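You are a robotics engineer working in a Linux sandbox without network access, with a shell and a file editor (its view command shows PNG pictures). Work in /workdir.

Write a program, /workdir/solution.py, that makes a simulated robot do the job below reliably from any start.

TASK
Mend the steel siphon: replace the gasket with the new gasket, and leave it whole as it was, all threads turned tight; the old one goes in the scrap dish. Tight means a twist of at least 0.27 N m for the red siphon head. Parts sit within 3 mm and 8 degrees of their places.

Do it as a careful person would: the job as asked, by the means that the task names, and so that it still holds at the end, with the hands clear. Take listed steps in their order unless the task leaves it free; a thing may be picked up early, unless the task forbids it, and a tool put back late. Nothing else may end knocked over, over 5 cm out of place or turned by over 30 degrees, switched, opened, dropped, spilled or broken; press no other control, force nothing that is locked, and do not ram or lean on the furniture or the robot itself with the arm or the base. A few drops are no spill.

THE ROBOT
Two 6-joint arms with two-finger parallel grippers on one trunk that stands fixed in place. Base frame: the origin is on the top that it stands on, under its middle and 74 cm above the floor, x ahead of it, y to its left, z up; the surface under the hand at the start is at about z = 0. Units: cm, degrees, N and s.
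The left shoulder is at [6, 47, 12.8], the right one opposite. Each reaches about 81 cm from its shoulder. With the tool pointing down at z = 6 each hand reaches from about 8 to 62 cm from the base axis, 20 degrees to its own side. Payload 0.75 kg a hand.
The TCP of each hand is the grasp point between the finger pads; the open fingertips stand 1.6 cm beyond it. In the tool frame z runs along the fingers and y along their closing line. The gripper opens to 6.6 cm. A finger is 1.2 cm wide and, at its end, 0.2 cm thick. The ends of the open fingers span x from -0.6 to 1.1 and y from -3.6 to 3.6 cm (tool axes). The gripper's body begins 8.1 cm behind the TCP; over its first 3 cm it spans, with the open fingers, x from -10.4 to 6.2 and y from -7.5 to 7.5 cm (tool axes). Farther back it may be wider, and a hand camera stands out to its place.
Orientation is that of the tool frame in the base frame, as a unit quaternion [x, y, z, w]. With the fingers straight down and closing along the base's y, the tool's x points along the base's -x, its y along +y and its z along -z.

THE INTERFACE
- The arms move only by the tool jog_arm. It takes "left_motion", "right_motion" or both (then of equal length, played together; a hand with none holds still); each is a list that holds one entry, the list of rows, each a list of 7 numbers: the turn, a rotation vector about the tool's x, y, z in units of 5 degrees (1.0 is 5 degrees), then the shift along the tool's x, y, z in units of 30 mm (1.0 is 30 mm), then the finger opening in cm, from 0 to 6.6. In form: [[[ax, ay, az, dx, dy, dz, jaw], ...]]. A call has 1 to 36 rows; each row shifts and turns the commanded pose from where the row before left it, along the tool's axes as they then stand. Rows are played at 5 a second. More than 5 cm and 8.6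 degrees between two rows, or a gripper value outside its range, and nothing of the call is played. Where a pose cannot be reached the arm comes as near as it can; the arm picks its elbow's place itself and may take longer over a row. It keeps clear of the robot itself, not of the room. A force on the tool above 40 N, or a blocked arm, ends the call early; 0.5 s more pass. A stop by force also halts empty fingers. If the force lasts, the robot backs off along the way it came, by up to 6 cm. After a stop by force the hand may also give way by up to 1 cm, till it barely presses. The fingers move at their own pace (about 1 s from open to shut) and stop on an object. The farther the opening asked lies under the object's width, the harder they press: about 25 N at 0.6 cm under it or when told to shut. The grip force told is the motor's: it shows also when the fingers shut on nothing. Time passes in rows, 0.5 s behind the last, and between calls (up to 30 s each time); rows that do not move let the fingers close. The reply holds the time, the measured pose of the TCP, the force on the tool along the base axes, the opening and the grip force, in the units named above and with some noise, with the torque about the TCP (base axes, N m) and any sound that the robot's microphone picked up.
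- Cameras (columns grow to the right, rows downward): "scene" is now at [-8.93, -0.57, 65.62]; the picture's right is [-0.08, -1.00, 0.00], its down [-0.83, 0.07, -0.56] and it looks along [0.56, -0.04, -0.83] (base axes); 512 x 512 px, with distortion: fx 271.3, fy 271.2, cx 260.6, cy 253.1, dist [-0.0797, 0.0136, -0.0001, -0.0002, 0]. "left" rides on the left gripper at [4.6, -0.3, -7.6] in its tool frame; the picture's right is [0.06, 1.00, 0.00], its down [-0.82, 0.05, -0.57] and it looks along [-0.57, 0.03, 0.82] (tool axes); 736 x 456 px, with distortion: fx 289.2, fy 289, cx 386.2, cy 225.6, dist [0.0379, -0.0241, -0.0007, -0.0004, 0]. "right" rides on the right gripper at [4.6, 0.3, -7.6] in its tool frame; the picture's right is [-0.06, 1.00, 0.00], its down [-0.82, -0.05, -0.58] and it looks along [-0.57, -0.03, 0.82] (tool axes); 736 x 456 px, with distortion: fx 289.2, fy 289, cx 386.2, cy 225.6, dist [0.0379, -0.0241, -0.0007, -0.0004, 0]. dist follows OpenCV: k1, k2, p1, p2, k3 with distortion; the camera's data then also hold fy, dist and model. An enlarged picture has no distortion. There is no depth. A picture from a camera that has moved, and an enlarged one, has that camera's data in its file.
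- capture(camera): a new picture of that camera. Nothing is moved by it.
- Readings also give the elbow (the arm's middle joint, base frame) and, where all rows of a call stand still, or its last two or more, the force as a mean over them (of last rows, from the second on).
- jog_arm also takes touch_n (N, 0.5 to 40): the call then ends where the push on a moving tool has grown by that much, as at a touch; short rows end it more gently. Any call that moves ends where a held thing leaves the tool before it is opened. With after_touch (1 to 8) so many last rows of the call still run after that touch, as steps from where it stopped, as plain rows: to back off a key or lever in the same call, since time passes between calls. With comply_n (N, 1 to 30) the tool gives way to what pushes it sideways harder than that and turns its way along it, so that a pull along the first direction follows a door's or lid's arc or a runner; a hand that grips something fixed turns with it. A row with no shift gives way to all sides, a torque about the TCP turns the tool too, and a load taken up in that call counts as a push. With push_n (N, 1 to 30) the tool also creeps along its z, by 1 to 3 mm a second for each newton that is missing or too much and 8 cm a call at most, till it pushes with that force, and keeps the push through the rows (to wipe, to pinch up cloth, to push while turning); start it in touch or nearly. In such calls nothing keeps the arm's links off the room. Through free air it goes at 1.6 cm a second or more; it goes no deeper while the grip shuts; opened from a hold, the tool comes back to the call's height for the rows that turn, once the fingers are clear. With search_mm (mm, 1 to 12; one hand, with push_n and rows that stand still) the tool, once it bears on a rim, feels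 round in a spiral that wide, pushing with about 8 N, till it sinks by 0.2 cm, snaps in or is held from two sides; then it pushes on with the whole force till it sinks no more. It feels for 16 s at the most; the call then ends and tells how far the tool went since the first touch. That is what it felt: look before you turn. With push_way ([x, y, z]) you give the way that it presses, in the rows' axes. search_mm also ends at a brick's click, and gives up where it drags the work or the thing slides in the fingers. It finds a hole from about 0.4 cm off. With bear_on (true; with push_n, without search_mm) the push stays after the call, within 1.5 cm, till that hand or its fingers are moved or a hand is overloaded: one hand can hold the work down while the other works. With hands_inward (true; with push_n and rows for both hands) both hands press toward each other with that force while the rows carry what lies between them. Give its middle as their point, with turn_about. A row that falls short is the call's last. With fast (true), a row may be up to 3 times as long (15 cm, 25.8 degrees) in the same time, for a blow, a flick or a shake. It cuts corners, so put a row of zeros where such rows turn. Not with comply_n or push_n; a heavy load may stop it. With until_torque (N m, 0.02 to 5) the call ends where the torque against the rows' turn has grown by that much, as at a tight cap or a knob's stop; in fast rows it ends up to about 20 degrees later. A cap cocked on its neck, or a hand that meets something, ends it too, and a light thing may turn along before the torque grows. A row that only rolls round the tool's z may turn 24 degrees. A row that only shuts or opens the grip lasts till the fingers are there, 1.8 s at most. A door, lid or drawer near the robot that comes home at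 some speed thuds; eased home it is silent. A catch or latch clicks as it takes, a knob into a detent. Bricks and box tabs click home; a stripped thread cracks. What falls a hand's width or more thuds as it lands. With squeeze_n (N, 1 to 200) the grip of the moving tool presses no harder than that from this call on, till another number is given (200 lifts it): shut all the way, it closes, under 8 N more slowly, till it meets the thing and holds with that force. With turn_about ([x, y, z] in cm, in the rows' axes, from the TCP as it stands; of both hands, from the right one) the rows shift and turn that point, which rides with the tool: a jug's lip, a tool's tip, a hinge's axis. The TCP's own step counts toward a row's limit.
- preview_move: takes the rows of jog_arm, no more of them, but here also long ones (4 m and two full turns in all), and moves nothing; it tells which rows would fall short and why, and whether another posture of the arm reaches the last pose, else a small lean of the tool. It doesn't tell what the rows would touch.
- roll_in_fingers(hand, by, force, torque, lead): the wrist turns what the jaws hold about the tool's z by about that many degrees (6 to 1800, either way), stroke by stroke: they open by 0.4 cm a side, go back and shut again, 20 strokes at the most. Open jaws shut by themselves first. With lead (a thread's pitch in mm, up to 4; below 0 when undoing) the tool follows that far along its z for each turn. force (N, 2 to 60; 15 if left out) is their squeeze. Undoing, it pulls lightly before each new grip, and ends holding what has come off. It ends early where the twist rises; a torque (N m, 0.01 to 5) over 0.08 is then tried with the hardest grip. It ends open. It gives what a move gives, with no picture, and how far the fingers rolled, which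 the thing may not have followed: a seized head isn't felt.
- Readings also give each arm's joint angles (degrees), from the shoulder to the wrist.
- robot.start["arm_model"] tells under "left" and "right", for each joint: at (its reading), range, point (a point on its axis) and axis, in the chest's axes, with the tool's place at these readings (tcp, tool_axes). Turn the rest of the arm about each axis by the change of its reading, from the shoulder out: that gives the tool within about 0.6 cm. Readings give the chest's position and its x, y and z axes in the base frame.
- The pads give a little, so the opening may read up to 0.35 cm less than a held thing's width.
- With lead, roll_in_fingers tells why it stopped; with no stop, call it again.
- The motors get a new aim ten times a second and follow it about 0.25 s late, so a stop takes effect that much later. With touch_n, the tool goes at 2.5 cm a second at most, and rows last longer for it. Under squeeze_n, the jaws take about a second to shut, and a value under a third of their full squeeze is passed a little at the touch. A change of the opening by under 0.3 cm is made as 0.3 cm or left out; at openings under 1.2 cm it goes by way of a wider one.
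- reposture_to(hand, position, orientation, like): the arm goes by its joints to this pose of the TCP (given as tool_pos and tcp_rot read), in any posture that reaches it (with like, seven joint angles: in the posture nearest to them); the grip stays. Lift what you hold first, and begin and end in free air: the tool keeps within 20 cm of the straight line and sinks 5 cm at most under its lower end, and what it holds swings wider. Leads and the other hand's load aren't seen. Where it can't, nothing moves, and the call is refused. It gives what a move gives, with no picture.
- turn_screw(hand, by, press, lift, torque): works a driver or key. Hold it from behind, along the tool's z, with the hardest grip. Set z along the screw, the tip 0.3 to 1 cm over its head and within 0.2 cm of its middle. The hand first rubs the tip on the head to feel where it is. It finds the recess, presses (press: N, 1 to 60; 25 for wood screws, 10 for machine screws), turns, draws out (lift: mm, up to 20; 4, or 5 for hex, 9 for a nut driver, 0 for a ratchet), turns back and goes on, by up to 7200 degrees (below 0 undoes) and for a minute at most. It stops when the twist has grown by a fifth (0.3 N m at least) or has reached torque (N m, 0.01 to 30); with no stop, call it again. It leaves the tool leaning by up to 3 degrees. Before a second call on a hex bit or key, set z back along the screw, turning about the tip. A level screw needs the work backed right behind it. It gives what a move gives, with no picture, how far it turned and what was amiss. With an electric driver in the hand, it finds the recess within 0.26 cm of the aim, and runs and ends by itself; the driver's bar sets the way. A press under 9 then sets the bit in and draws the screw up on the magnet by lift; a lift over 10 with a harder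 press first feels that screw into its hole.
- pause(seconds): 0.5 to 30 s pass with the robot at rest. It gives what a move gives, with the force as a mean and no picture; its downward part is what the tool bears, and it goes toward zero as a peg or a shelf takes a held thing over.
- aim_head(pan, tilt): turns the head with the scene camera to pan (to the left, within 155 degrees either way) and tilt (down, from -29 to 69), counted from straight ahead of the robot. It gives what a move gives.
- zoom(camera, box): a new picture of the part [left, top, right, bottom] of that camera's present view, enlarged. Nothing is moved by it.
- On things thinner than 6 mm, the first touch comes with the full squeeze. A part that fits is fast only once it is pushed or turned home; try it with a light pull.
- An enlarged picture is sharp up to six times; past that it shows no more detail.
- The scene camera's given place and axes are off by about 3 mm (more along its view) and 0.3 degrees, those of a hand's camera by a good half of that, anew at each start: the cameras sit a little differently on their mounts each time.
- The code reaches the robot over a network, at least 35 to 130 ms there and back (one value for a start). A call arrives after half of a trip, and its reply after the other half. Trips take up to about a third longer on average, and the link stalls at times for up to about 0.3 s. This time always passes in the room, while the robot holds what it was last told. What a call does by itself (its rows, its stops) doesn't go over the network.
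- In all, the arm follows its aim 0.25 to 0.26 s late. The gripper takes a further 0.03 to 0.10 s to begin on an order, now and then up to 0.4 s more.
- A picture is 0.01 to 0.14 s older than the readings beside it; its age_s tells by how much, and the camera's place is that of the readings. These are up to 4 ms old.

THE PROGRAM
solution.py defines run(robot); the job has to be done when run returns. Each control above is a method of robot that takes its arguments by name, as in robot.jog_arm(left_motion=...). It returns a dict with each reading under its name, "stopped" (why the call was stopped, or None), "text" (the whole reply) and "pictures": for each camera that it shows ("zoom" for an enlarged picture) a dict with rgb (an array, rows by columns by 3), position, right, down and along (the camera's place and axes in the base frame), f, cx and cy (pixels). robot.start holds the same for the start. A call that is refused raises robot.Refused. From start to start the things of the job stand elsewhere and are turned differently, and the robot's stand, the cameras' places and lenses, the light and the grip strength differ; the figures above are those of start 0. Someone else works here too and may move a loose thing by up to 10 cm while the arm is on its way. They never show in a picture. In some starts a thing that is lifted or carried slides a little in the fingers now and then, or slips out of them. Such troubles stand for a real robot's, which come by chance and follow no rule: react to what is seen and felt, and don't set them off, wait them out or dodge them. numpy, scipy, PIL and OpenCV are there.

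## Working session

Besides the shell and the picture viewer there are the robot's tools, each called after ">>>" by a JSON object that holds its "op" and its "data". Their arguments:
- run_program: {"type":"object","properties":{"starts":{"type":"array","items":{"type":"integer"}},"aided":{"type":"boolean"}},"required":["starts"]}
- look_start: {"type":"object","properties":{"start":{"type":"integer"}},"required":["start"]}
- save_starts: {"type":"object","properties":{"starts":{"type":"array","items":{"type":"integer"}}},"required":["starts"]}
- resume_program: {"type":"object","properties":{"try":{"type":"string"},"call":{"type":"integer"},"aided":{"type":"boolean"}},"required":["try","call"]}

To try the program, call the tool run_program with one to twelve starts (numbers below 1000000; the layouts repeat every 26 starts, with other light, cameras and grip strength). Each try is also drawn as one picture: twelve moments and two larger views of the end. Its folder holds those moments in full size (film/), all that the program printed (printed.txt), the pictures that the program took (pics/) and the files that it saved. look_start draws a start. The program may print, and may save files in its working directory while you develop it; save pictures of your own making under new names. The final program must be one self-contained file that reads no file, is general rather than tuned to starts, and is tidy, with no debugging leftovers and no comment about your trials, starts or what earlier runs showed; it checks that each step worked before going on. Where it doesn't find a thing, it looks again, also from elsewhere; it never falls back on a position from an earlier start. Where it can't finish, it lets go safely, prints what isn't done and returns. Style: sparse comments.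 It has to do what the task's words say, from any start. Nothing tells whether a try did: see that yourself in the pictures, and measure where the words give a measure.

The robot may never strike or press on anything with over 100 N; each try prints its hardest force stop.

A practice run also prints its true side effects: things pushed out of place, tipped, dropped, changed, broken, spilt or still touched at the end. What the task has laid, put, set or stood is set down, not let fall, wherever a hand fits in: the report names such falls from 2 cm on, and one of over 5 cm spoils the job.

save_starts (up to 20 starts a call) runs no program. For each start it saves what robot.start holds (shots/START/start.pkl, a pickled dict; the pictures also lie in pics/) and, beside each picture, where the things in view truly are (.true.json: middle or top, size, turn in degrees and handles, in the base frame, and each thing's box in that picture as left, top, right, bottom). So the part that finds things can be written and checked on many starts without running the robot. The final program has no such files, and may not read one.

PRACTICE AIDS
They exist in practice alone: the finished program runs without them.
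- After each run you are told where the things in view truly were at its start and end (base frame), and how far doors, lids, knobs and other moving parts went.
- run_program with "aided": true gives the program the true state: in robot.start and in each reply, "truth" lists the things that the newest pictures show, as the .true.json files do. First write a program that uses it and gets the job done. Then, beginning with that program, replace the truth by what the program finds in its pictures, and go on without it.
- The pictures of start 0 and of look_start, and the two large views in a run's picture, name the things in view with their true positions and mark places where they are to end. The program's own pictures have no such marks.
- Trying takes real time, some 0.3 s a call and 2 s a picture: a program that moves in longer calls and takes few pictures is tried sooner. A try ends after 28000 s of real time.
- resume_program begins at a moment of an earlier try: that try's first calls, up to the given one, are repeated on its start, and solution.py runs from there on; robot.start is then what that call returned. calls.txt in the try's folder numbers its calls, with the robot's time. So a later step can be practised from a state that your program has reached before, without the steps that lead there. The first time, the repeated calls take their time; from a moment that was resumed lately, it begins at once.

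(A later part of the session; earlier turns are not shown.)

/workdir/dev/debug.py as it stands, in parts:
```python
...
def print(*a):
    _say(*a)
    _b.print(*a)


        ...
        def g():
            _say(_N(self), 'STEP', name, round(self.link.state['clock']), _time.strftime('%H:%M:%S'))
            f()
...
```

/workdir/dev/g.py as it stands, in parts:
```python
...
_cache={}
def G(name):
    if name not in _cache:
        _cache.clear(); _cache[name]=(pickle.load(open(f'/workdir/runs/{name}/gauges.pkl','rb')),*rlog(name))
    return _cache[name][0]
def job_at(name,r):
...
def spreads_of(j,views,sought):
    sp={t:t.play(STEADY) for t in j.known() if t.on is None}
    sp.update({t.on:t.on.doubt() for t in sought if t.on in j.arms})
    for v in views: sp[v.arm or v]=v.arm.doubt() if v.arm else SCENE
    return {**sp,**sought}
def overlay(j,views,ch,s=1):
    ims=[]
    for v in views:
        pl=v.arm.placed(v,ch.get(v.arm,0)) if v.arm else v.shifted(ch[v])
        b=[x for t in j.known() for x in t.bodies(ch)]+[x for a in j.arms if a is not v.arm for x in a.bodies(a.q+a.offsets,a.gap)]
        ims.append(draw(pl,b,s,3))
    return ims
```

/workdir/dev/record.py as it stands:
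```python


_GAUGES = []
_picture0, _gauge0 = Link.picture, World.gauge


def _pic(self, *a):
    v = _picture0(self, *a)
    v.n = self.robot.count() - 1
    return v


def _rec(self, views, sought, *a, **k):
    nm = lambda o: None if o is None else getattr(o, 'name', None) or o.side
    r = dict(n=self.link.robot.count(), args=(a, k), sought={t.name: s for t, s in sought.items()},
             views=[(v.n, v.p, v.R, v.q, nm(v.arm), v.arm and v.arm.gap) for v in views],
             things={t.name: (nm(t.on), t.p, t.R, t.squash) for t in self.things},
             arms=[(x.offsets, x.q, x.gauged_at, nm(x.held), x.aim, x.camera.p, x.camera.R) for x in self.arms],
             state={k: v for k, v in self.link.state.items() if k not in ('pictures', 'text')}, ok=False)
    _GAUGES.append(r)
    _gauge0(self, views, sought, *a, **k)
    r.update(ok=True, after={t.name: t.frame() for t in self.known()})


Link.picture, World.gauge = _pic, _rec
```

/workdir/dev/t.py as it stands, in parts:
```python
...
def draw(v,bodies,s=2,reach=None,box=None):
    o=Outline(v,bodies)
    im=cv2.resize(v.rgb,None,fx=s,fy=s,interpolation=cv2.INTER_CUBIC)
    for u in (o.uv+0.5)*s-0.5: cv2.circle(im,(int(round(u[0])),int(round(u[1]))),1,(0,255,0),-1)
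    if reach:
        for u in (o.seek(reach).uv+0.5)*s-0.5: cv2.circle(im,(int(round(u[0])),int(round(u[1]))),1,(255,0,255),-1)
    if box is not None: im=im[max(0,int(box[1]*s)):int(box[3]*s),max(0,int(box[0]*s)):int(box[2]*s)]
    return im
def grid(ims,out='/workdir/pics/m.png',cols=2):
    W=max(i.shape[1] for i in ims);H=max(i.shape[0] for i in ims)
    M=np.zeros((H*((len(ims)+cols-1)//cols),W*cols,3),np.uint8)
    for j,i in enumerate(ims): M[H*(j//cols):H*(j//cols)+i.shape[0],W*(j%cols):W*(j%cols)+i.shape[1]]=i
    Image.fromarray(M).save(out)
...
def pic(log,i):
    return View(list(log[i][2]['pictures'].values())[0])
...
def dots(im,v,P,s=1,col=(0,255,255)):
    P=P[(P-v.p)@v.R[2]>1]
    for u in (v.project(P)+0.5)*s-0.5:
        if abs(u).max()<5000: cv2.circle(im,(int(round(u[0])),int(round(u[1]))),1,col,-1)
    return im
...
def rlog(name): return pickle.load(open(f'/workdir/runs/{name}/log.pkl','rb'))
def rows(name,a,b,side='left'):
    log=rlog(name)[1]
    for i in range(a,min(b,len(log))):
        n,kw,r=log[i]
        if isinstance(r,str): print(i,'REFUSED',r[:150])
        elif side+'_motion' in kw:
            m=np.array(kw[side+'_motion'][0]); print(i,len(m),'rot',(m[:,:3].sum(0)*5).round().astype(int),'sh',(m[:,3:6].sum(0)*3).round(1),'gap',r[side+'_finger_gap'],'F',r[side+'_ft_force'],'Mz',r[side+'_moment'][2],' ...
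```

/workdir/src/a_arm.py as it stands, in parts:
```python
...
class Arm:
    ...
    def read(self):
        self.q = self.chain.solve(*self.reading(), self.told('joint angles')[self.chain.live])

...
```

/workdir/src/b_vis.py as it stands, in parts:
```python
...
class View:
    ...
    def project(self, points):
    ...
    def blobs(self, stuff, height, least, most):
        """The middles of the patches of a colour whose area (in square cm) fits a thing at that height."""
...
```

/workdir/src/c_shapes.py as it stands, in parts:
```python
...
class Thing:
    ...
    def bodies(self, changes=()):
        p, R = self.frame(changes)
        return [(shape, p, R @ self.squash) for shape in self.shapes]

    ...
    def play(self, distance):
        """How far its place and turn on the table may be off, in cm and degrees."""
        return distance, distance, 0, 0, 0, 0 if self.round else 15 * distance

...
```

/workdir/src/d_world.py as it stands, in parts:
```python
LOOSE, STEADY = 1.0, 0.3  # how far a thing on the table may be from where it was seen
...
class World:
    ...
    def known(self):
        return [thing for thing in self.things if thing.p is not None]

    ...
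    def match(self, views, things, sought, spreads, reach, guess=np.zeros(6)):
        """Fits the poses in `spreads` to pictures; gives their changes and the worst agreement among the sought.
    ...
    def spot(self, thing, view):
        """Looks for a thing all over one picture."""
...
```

```bash
cd /workdir && cat dev/mock.py dev/debug.py; cat mk.sh; ls runs
```

```text
"""Kinematic mock with an ideal 'vision', to exercise the Python paths: python3 dev/mock.py start [fail probability] [seed]"""
import sys,pickle,os,random,json
import numpy as np
start=int(sys.argv[1]); PF=float(sys.argv[2]) if len(sys.argv)>2 else 0; random.seed(int(sys.argv[3]) if len(sys.argv)>3 else 0)
text=open('/workdir/solution.py').read()
cut=text.index('import time as _time') if 'import time as _time' in text else len(text)
ns={}; exec(compile(text[:cut],'solution.py','exec'),ns); globals().update({k:v for k,v in ns.items() if k[0]!='_'})
os.makedirs('/tmp/mock',exist_ok=True); os.chdir('/tmp/mock')
S=pickle.load(open(f'/workdir/shots/{start}/start.pkl','rb'))
J={}
_init=Job.__init__
def init(self,r): _init(self,r); J['j']=self
Job.__init__=init
Arm.lead=lambda s,q: np.zeros(6)
Arm.calibrate_camera=lambda s: None
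real_match=World.match; phase={'real':True}
def match(self,views,things,sought,spreads,reach,*a):
    if phase['real']: return real_match(self,views,things,sought,spreads,reach,*a)
    return {o:np.zeros(6) for o in spreads},(0.2 if random.random()<PF else 0.9)
World.match=match
_map=World.map_table
def mp(self,v): _map(self,v); phase['real']=False
World.map_table=mp
def label(self): return 180.0
World.label_heading=label
_spot=World.spot
def spot(self,thing,view):
    if phase['real']: return _spot(self,thing,view)
    if thing.p is None: thing.put(None,[14+random.random()*3,-3 if thing is self.old else 20,0])
    return random.random()>(0.5 if thing.on else PF)
World.spot=spot
class Rb:
    class Refused(Exception): pass
    start=S; clock=0; n=0
    def __init__(s):
        s.ch={a:Chain(S['arm_model'][a],np.array(S['chest position'],float)) for a in ('left','right')}
        s.cmd={a:(np.array(S[a+'_tool_pos'],float),Rotation.from_quat(S[a+'_tcp_rot']).as_matrix()) for a in s.ch}
        s.q={a:s.ch[a].solve(*s.cmd[a],np.array(S[a+'_joint angles'])[s.ch[a].live]) for a in s.ch}
        s.gap={a:6.6 for a in s.ch}; s.cam={a:View(S['pictures'][a]).seen_from(*s.cmd[a]) for a in s.ch}
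    def reply(s,stopped=None):
        r={'stopped':stopped,'text':'','clock':s.clock}; j=J['j']
        for a,c in s.ch.items():
            p,R=c.pose(s.q[a]); q=np.zeros(7); q[c.live]=s.q[a]
            tw=0.15+max(0,(30-j.undone)*0.014) if j.mark is not None else 0
            r.update({a+'_tool_pos':p,a+'_tcp_rot':Rotation.from_matrix(R).as_quat(),a+'_joint angles':q,a+'_finger_gap':s.gap[a],a+'_moment':[0,0,tw],a+'_gripper_force':0,a+'_ft_force':[0,0,0]})
        return r
    def jog_arm(s,left_motion=None,right_motion=None,**k):
        a='left' if left_motion else 'right'; rows=(left_motion or right_motion)[0]; j=J['j']; arm=j.left if a=='left' else j.right
        assert 1<=len(rows)<=36; s.clock+=0.2*len(rows)+0.6; s.n+=1
        for r in rows:
            lim=3 if k.get('fast') else 1
            assert norm(r[:3])*5<=8.6*lim and norm(r[3:6])*3<=5*lim and 0<=r[6]<=6.6,r
            p,R=s.cmd[a]; p,R=s.cmd[a]=p+R@np.array(r[3:6])*3,R@turn(np.array(r[:3])*5)
            if arm.held:
                floor=arm.held.rest_z if hasattr(arm.held,'rest_z') else 0
                if arm.held is j.tube: floor=FLANGE
                p=p+UP*max(0,floor-(p+R@arm.held.p)[2])
            s.q[a]=s.ch[a].solve(p,R,s.q[a])
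            if norm(s.ch[a].pose(s.q[a])[0]-p)>0.5: print('UNREACHED',a,p)
            if r[6]>0: s.gap[a]=r[6]
            elif s.gap[a]>0.5 and not arm.held and s.prev.get(a,1)>0:
                t=min(j.known(),key=lambda t: norm(t.at+UP*(4 if t is j.head else 1)-p)+99*(t.width==0)); s.gap[a]=t.width if random.random()>PF else 0
            s.prev[a]=r[6]
        if arm.held and random.random()<PF/10: s.gap[a]=0; return s.reply('left the tool')
        if random.random()<PF/30: s.cmd[a]=s.ch[a].pose(s.q[a]); return s.reply('force')
        return s.reply()
    prev={}
    def reposture_to(s,hand,position,orientation,like):
        s.cmd[hand]=np.array(position),Rotation.from_quat(orientation).as_matrix(); s.q[hand]=s.ch[hand].solve(*s.cmd[hand],np.array(like)[s.ch[hand].live]); s.clock+=2
        return s.reply()
    def aim_head(s,**k): return s.reply()
    def pause(s,**k): return s.reply()
    def capture(s,camera,box=None):
        d=dict(S['pictures'][camera])
        if camera!='scene':
            v=s.cam[camera].carried(*s.ch[camera].pose(s.q[camera])); d.update(position=v.p,right=v.R[0],down=v.R[1],along=v.R[2])
        if box is not None: assert 0<=box[0]<box[2]<=d['rgb'].shape[1] and 0<=box[1]<box[3]<=d['rgb'].shape[0],box
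        return {'pictures':{camera:d,'zoom':d}}
    zoom=capture
if cut<len(text): exec(compile('\n'*text[:cut].count('\n')+text[cut:],'solution.py','exec'),ns)
r=Rb(); ns['run'](r); print('clock',round(r.clock),'jogs',r.n)


import time as _time, builtins as _b
_out = open('debug.txt', 'w')
_say = lambda *a, **k: _b.print(*a, **k, file=_out, flush=True)


def print(*a):
    _say(*a)
    _b.print(*a)


np.set_printoptions(precision=2, suppress=True, linewidth=250)
_N = lambda w: len(w.link.robot.log)
_gauge, _plan, _shut, _turn = World.gauge, World.plan, Job.shut, Job.turn_head
_match = World.match
_last = {}
_f = lambda c: '[' + ' '.join(f'{x:.2f}'.replace('0.', '.', int(abs(x) < 0.995)) if abs(x) > 0.005 else '0' for x in c) + ']'


def _m(self, *a):
    r = _match(self, *a)
    _last['n'] = _last.get('n', 0) + 1
    if r[1] > _last.get('r', (0, -1))[1]:
        _last['r'] = r
    return r


def _g(self, views, sought, *a, **k):
    ok = 'FAIL'
    _last.clear()
    try:
        _gauge(self, views, sought, *a, **k)
        ok = ''
    finally:
        ch, ag = _last['r']
        nm = lambda o: getattr(o, 'name', getattr(o, 'side', 'scene')).split()[0]
        _say(_N(self), 'gauge' + '*' * (_last['n'] > 1) + ok, round(float(ag), 2), *[nm(o) + _f(c) for o, c in ch.items() if o in sought or o in self.arms or o is self.bottle])
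        ims = []
        for v in views:
            placed = v.arm.placed(v) if v.arm else v.shifted(ch[v])
            bodies = [b for t in self.known() for b in t.bodies()] + [b for arm in self.arms if arm is not v.arm for b in arm.bodies(arm.q + arm.offsets, arm.gap)]
            im = np.ascontiguousarray(v.rgb).copy()
            for u in Outline(placed, bodies).uv:
                cv2.circle(im, (int(round(u[0] * 16)), int(round(u[1] * 16))), 14, (0, 255, 0), -1, shift=4)
            ims.append(cv2.resize(im, None, fx=456 / im.shape[0], fy=456 / im.shape[0]))
        cv2.imwrite(f'g{_N(self):04d}{ok}.jpg', np.hstack(ims)[..., ::-1])


def _p(self, arm, poses, *a, **k):
    t = _time.process_time()
    try:
        q = _plan(self, arm, poses, *a, **k)
    except Miss:
        _say(_N(self), 'noplan', arm.side, poses[0][0])
        raise
    if len(poses) > 1:
        _say(_N(self), 'plan', arm.side, arm.chain.pose(q)[0], q.round(), 'tilt', round(np.degrees(np.arccos(-arm.chain.pose(q)[1][2, 2] * .999999))), f'{_time.process_time() - t:.1f}s')
    return q


def _s(arm, thing, *a):
    e = arm.at - arm.goal[0]
    _shut(arm, thing, *a)
    _say(len(arm.link.robot.log), 'shut', thing.name, arm.gap, arm.told('gripper_force'), 'err', _f(e), _f(arm.at - arm.goal[0]))


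def _t(self, d):
    _turn(self, d)
    a = self.left
    if abs(d) > 66 or d > 0:
        _say(_N(self), 'turn', round(d), 'undone', round(self.undone), 'M', a.told('moment')[2], 'err', _f(a.at - a.goal[0]), a.gap)
    else:
        _say(f'{self.undone:.0f}:{a.twist():.2f}', end=' ')


_label, _steps = World.label_heading, Job.steps


def _l(self):
    h = _label(self)
    _say(f'label {h:.0f}', end=' ')
    return h


def _st(self):
    def wrapped(name, f):
        def g():
            _say(_N(self), 'STEP', name, round(self.link.state['clock']), _time.strftime('%H:%M:%S'))
            f()
        return name, g
    return [wrapped(*s) for s in _steps(self)]


_gh = Job.gauge_head


def _h(self, way):
    r = _gh(self, way)
    _say(f'undone {self.undone:.0f}', end=' ')
    return r


Job.gauge_head = _h
World.label_heading, Job.steps = _l, _st


World.match, World.gauge, World.plan, Job.shut, Job.turn_head = _m, _g, _p, staticmethod(_s), _t
cd /workdir; cat src/[a-z]_*.py > solution.py
if [ "$1" = final ]; then python3 -m py_compile solution.py && echo built final; exit; fi
cat dev/debug.py dev/record.py >> solution.py
if [ -n "$1" ]; then echo "RESUME=('$1',$2)" >> solution.py; else echo "RESUME=None" >> solution.py; fi
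cat dev/harness.py >> solution.py; python3 -m py_compile solution.py && echo built
002_start1
004_start0
005_start0
006_start0
007_start0
007_start7
008_start0
009_start0
010_start0
011_start0
012_start0
013_start0
013_start1
013_start8
014_start0
015_start0
016_start0
017_start0
018_start0
019_start0
020_start0
021_start0
022_start0
023_start0
024_start0
025_start0
026_start0
027_start0
028_start15
028_start19
028_start4
028_start6
029_start1
029_start12
029_start15
029_start17
029_start19
029_start23
029_start4
029_start6
030_start10
030_start11
030_start13
030_start14
030_start16
030_start18
030_start2
030_start20
030_start21
030_start3
030_start5
030_start9
```

```bash
cd /workdir && export OMP_NUM_THREADS=1 && cat > /tmp/a1.py <<'E'
exec(open('/workdir/dev/g.py').read())
ims=[]
for name,n in (('030_start2',610),('030_start14',615)):
    recs=G(name); _,st,log=_cache[name]
    r=[x for x in recs if x['n']<=n][-1] if 'n' in recs[0] else None
    print(recs[0].keys())
    j,_,_=job_at(name,r)
    for i in range(n-3,n+30):
        if i<len(log) and log[i][0] in('capture','zoom'):
            # state at that time
            for k in range(i):
                if not isinstance(log[k][2],str): j.link.state.update(log[k][2])
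            for a in j.arms: a.read()
            v=pic(log,i)
            if log[i][1]['camera']!='scene': continue
            b=v.blobs(*j.old.patch)
            p0=j.old.p.copy(); t=time.time(); ok=j.spot(j.old,v)
            print(name,i,log[i][0],len(b),'was',p0,'->',ok,j.old.p,round(time.time()-t,1)); j.old.p=p0
E
python3 /tmp/a1.py; grep -h "old gasket\|worn\|gasket" runs/030_start2/printed.txt | head; ls runs/030_start2 | grep -v jpg
```

```text
dict_keys(['n', 'args', 'sought', 'views', 'things', 'arms', 'state', 'ok', 'after'])
030_start2 610 capture 12 was [26.85 -8.66  0.  ] -> True [ 23.53 -14.47   0.  ] 2.9
030_start2 611 capture 10 was [26.85 -8.66  0.  ] -> True [ 23.53 -14.46   0.  ] 2.3
030_start2 612 capture 10 was [26.85 -8.66  0.  ] -> True [ 23.53 -14.46   0.  ] 2.2
030_start2 613 capture 12 was [26.85 -8.66  0.  ] -> True [ 23.53 -14.47   0.  ] 2.6
030_start2 614 zoom 4 was [26.85 -8.66  0.  ] -> True [ 23.65 -14.49   0.  ] 1.1
dict_keys(['n', 'args', 'sought', 'views', 'things', 'arms', 'state', 'ok', 'after'])
030_start14 615 capture 21 was [29.5  -8.73  0.  ] -> True [ 27.47 -17.21   0.  ] 4.7
030_start14 616 capture 20 was [29.5  -8.73  0.  ] -> True [ 27.47 -17.21   0.  ] 4.2
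030_start14 617 capture 20 was [29.5  -8.73  0.  ] -> True [ 27.47 -17.21   0.  ] 3.5
030_start14 618 capture 18 was [29.5  -8.73  0.  ] -> True [ 27.47 -17.21   0.  ] 4.2
030_start14 619 zoom 8 was [29.5  -8.73  0.  ] -> True [ 27.55 -17.21   0.  ] 1.8
While putting the old gasket in the dish: the old gasket did not show as expected.
While putting the old gasket in the dish: the old gasket was not found.
While putting the old gasket in the dish: the old gasket was not found.
While putting the old gasket in the dish: the old gasket was not found.
While putting the old gasket in the dish: the old gasket was not found.
Not done: putting the old gasket in the dish.
calls.txt
debug.txt
film
film.png
gauges.pkl
log.pkl
pics
printed.txt
solution.py
```

```bash
cd /workdir && export OMP_NUM_THREADS=1 && cat >> /tmp/a1.py <<'E'
    v=pic(log,n); j.spot(j.old,v)
    im=draw(v,[b for t in j.known() for b in t.bodies()],2)
    dots(im,v,np.array(v.blobs(*j.old.patch)),2,(255,255,0))
    for u in (v.project(np.array(v.blobs(*j.old.patch)))+.5)*2: cv2.circle(im,(int(u[0]),int(u[1])),12,(255,255,0),1)
    ims.append(im[150:900,100:1000])
grid(ims)
E
python3 /tmp/a1.py >/dev/null
```

```text
(no output)
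```

View /workdir/pics/m.png

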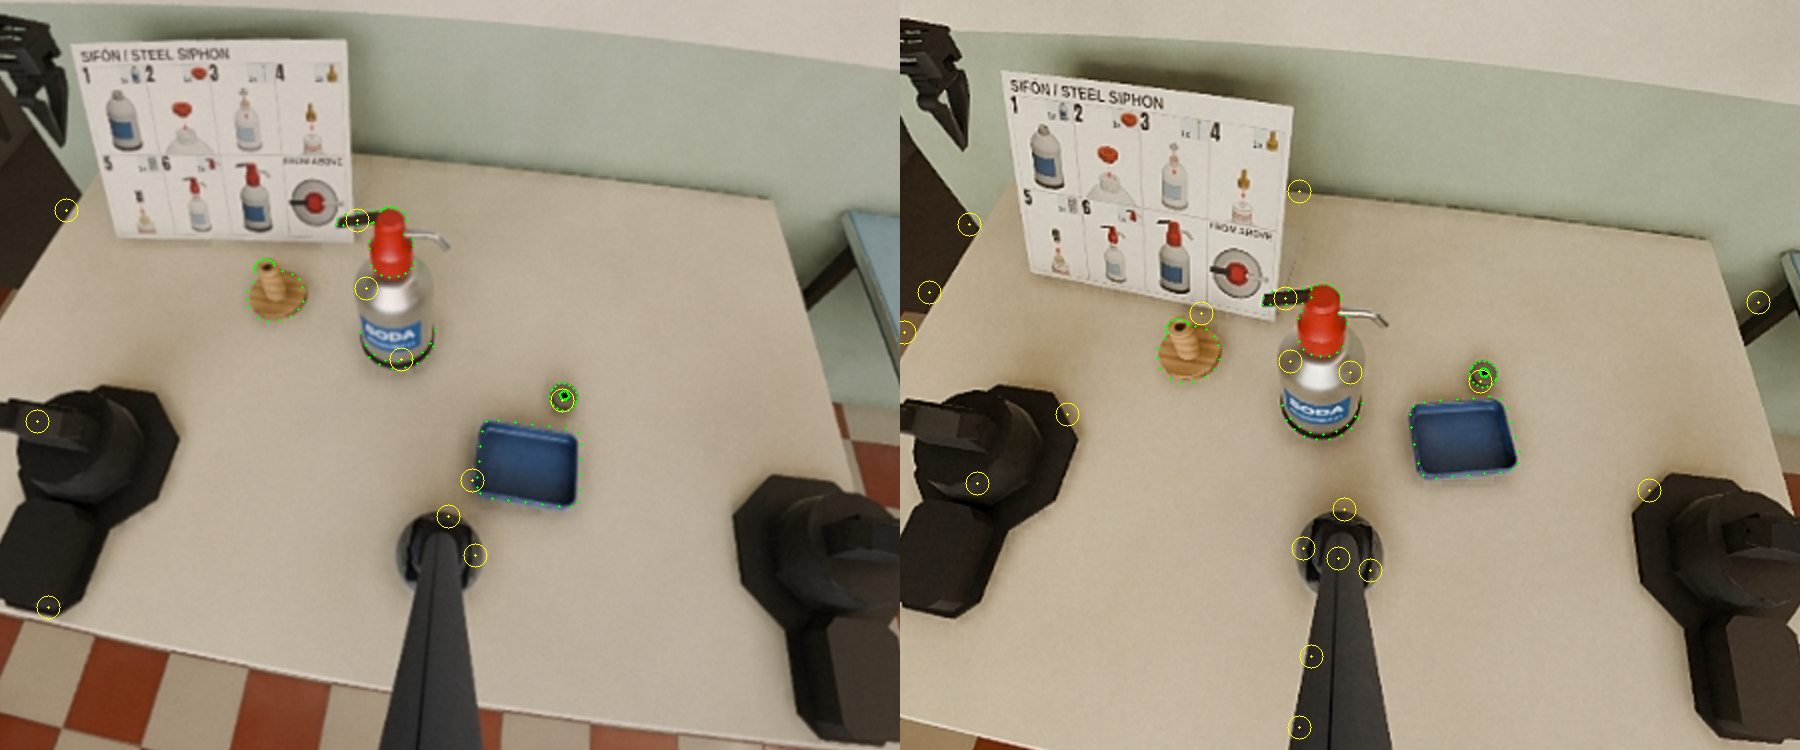

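```bash
cd /workdir && export OMP_NUM_THREADS=1 && tail -22 runs/030_start5/debug.txt | cut -c1-220; cat > /tmp/a2.py <<'E'
exec(open('/workdir/dev/g.py').read())
import re
txt=open('/workdir/runs/030_start5/debug.txt').read()
n=int(re.findall(r'(\d+) shut old',txt)[-1])
rows('030_start5',n-3,n+8,'right')
st,log=rlog('030_start5')
for i in range(n,n+8):
    if log[i][2].get('stopped') or 'thud' in log[i][2].get('text',''): print(i,log[i][2]['text'][:700])
for s in (3,9,10,11,13,16,18,20,21):
    name=f'030_start{s}'
    r=[x for x in G(name) if 'old gasket' in x['sought'] and x['things']['old gasket'][0]=='right'][-1]
    j,views,sought=job_at(name,r)
    out=[]
    for vs in (views,views[:1]):
        sp=spreads_of(j,vs,{**sought,j.dish:j.dish.play(LOOSE)})
        ch,ag=j.match(vs,j.known(),[j.dish],sp,1.5); out+=[round(ag,2),ch[j.dish][[0,1,5]]]
    print(s,*out)
E
python3 /tmp/a2.py
```

```text
554:0.18 489:0.16 439:0.17 486 gauge 0.99 bottle[-.04 .02 0 0 0 0] left[-.01 0 -.01 .03 .02 .03] head[0 0 -.01 0 0 .09]
label -158 undone 439 492 shut head 5.05 32.8 err [-.03 -.03 -.01] [-.06 -.09 -.14]
374:0.16 309:0.13 259:0.17 507 gauge 0.99 bottle[.01 .01 0 0 0 0] left[0 0 0 -.04 .05 -.01] head[0 0 -.01 0 0 .78]
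label -157 undone 260 515 shut head 5.0 32.3 err [.16 -.01 .04] [.15 0 .04]
195:0.16 130:0.18 79:0.16 530 gauge 0.99 bottle[-.06 .01 0 0 0 0] left[-.01 .01 0 .06 -.02 .02] head[0 0 .02 0 0 -.57]
label -158 undone 79 538 shut head 4.97 32.4 err [.07 -.04 .04] [.07 -.04 .05]
35:0.15 29:0.17 23:0.21 17:0.31 13:0.45 9:0.47 5:0.46 1:0.29 -3:0.49 -7:0.58 -11:0.62 557 gauge* 1.0 bottle[.04 -.07 0 0 0 0] left[-.01 -.03 -.01 .03 .02 .04] head[0 0 .05 0 0 11.51]
label -159 undone 2 561 STEP putting the old gasket in the dish 797 23:29:05
563 plan right [33.07  1.59  2.5 ] [61. 48. 54.  0. 78. 76.] tilt 0 0.7s
569 gauge 0.71 bottle[0 0 0 0 0 0] old[-.08 -.17 0 0 0 0] right[0 -.13 -.10 -.16 -.08 0]
571 gauge 0.82 bottle[0 0 0 0 0 0] old[.04 .03 0 0 0 0] right[0 -.04 -.04 -.08 -.06 0]
577 shut old gasket 3.05 15.5 err [.02 -.07 -.17] [-.13 -.22 -.02]
579 plan right [ 16.52 -14.99   2.88] [ 72.   9. 120.  -0.  52.  42.] tilt 0 0.1s
While putting the old gasket in the dish: the old gasket slipped out of the right hand.
591 STEP putting the old gasket in the dish 845 23:29:59
602 plan right [ 16.41 -15.27   2.5 ] [ 72.   8. 121.   0.  50.  42.] tilt 0 0.4s
610 gauge 0.69 bottle[0 0 0 0 0 0] old[.10 .39 0 0 0 0] right[.10 -.06 -.05 -.28 .36 .13]
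612 gaugeFAIL 0.47 bottle[0 0 0 0 0 0] old[-.05 .03 0 0 0 0] right[0 0 0 -.03 .02 .01]
While putting the old gasket in the dish: the old gasket did not show as expected.
621 STEP putting the old gasket in the dish 891 23:30:50
623 gauge 0.82 bottle[0 0 0 0 0 0] old[.21 -.31 0 0 0 0] scrap[.14 -.20 0 0 0 -.56]
The gasket is replaced, the head is tight and the old gasket is in the dish.
574 1 rot [-1 -1  0] sh [ 0.   0.3 -0.4] gap 5.21 F [-2.0, -3.8, -3.4] Mz 0.02 p [33.15, 1.08, 2.95] 
575 1 rot [1 0 0] sh [ 0.2 -0.3  0.4] gap 5.21 F [3.9, 5.3, -2.7] Mz 0.09 p [33.09, 1.0, 2.61] 
576 2 rot [0 0 0] sh [0. 0. 0.] gap 3.05 F [-2.7, -5.6, 0.2] Mz 0.08 p [32.94, 0.86, 2.77] 
577 5 rot [-1  0  0] sh [ 0.2  0.3 -6.4] gap 3.02 F [1.1, 0.5, -4.6] Mz 0.03 p [32.98, 1.1, 8.38] 
579 15 rot [-24  -6  -1] sh [ -0.2   4.4 -20.6] gap 3.02 F [-3.3, -8.2, -7.8] Mz -0.04 p [33.04, 1.06, 30.71] 
580 8 rot [ 21  16 -44] sh [ 18.  -13.9  -4.9] gap 3.02 F [2.5, 6.9, 4.3] Mz -0.11 p [16.26, -15.2, 31.21] 
581 14 rot [1 1 2] sh [-1.1 -0.3 22.7] gap 0.0 F [-1.7, -1.0, 0.8] Mz 0.05 p [16.14, -15.18, 16.18] STOP
584 2 rot [0 0 0] sh [0. 0. 0.] gap 6.59 F [-0.3, 0.5, 0.4] Mz -0.02 p [16.11, -15.18, 16.18] 
581 clock: 831.7
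left_tool_pos: [30.21, 46.3, 33.75]
left_tcp_rot: [0.02, 1.0, -0.012, 0.013]
left_ft_force: [1.8, 1.1, -0.1]
left_moment: [-0.02, 0.05, -0.08]
left_finger_gap: 6.59
left_gripper_force: 0.2
left_joint angles: [0.5, -19.4, 0.0, 88.7, 1.5, 109.3, -1.3]
left_elbow: [1.59, 47.01, 43.09]
right_tool_pos: [16.14, -15.18, 16.18]
right_tcp_rot: [-0.256, 0.966, 0.001, -0.022]
right_ft_force: [-1.7, -1.0, 0.8]
right_moment: [0.04, -0.05, 0.05]
right_finger_gap: 0.0
right_gripper_force: 0.0
right_joint angles: [71.0, -2.5, 0.0, 105.8, 2.2, 77.9, 40.8]
right_elbow: [7.5, -42.61, 43.01]
right joints allow a turn about the tool's z of: [130.0, -210.0]
chest position: [0.0, -0.01, 12.8]
chest ax
3 0.94 [-0.1   0.27  0.05] 1.0 [-0.21  0.31 -1.78]
9 0.91 [0.45 0.04 1.03] 0.87 [0.38 0.13 1.52]
10 0.93 [-0.35 -0.33 -1.33] 0.87 [-0.02 -0.36 -0.16]
11 0.87 [-0.4  -0.54 -0.52] 0.93 [-0.43 -0.52 -0.83]
13 0.89 [-0.46  0.18 -0.9 ] 0.97 [-0.32  0.18 -0.21]
16 0.94 [-0.28  0.26 -0.88] 0.67 [ 0.03  0.04 -1.37]
18 0.85 [-0.12 -0.15 -0.85] 0.97 [-0.13 -0.09 -0.98]
20 0.89 [-0.34 -0.33 -1.13] 1.0 [-0.31 -0.25 -1.35]
21 0.09 [-0.4   0.72 19.84] 0.91 [-0.43 -0.02 -1.77]
```

```bash
cd /workdir && export OMP_NUM_THREADS=1 && cat > /tmp/a3.py <<'E'
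exec(open('/workdir/dev/g.py').read())
st,log=rlog('030_start5')
print(log[581][2]['stopped']); print(log[581][2]['text'][700:1300])
name='030_start21'
r=[x for x in G(name) if 'old gasket' in x['sought'] and x['things']['old gasket'][0]=='right'][-1]
j,views,sought=job_at(name,r)
sp=spreads_of(j,views,{**sought,j.dish:j.dish.play(LOOSE)})
ch,ag=j.match(views,j.known(),[j.dish],sp,1.5)
ims=overlay(j,views,{k:np.zeros(6) for k in ch})
ims=[cv2.resize(i,None,fx=456/i.shape[0],fy=456/i.shape[0]) for i in ims]
ims+=[np.array(Image.open(f'/workdir/runs/030_start5/{f}')) for f in ('g0571.jpg','g0612FAIL.jpg')]
grid(ims)
E
python3 /tmp/a3.py
```

```text
stopped in row 10 (right hand): the held thing left the tool; the commanded pose is now the measured one
es: [[1.0, 0.0, 0.0], [0.0, 1.0, 0.0], [0.0, 0.0, 1.0]]
head pan, tilt: [8.0, 60.1]
heard: thud
stopped in row 10 (right hand): the held thing left the tool; the commanded pose is now the measured one
```

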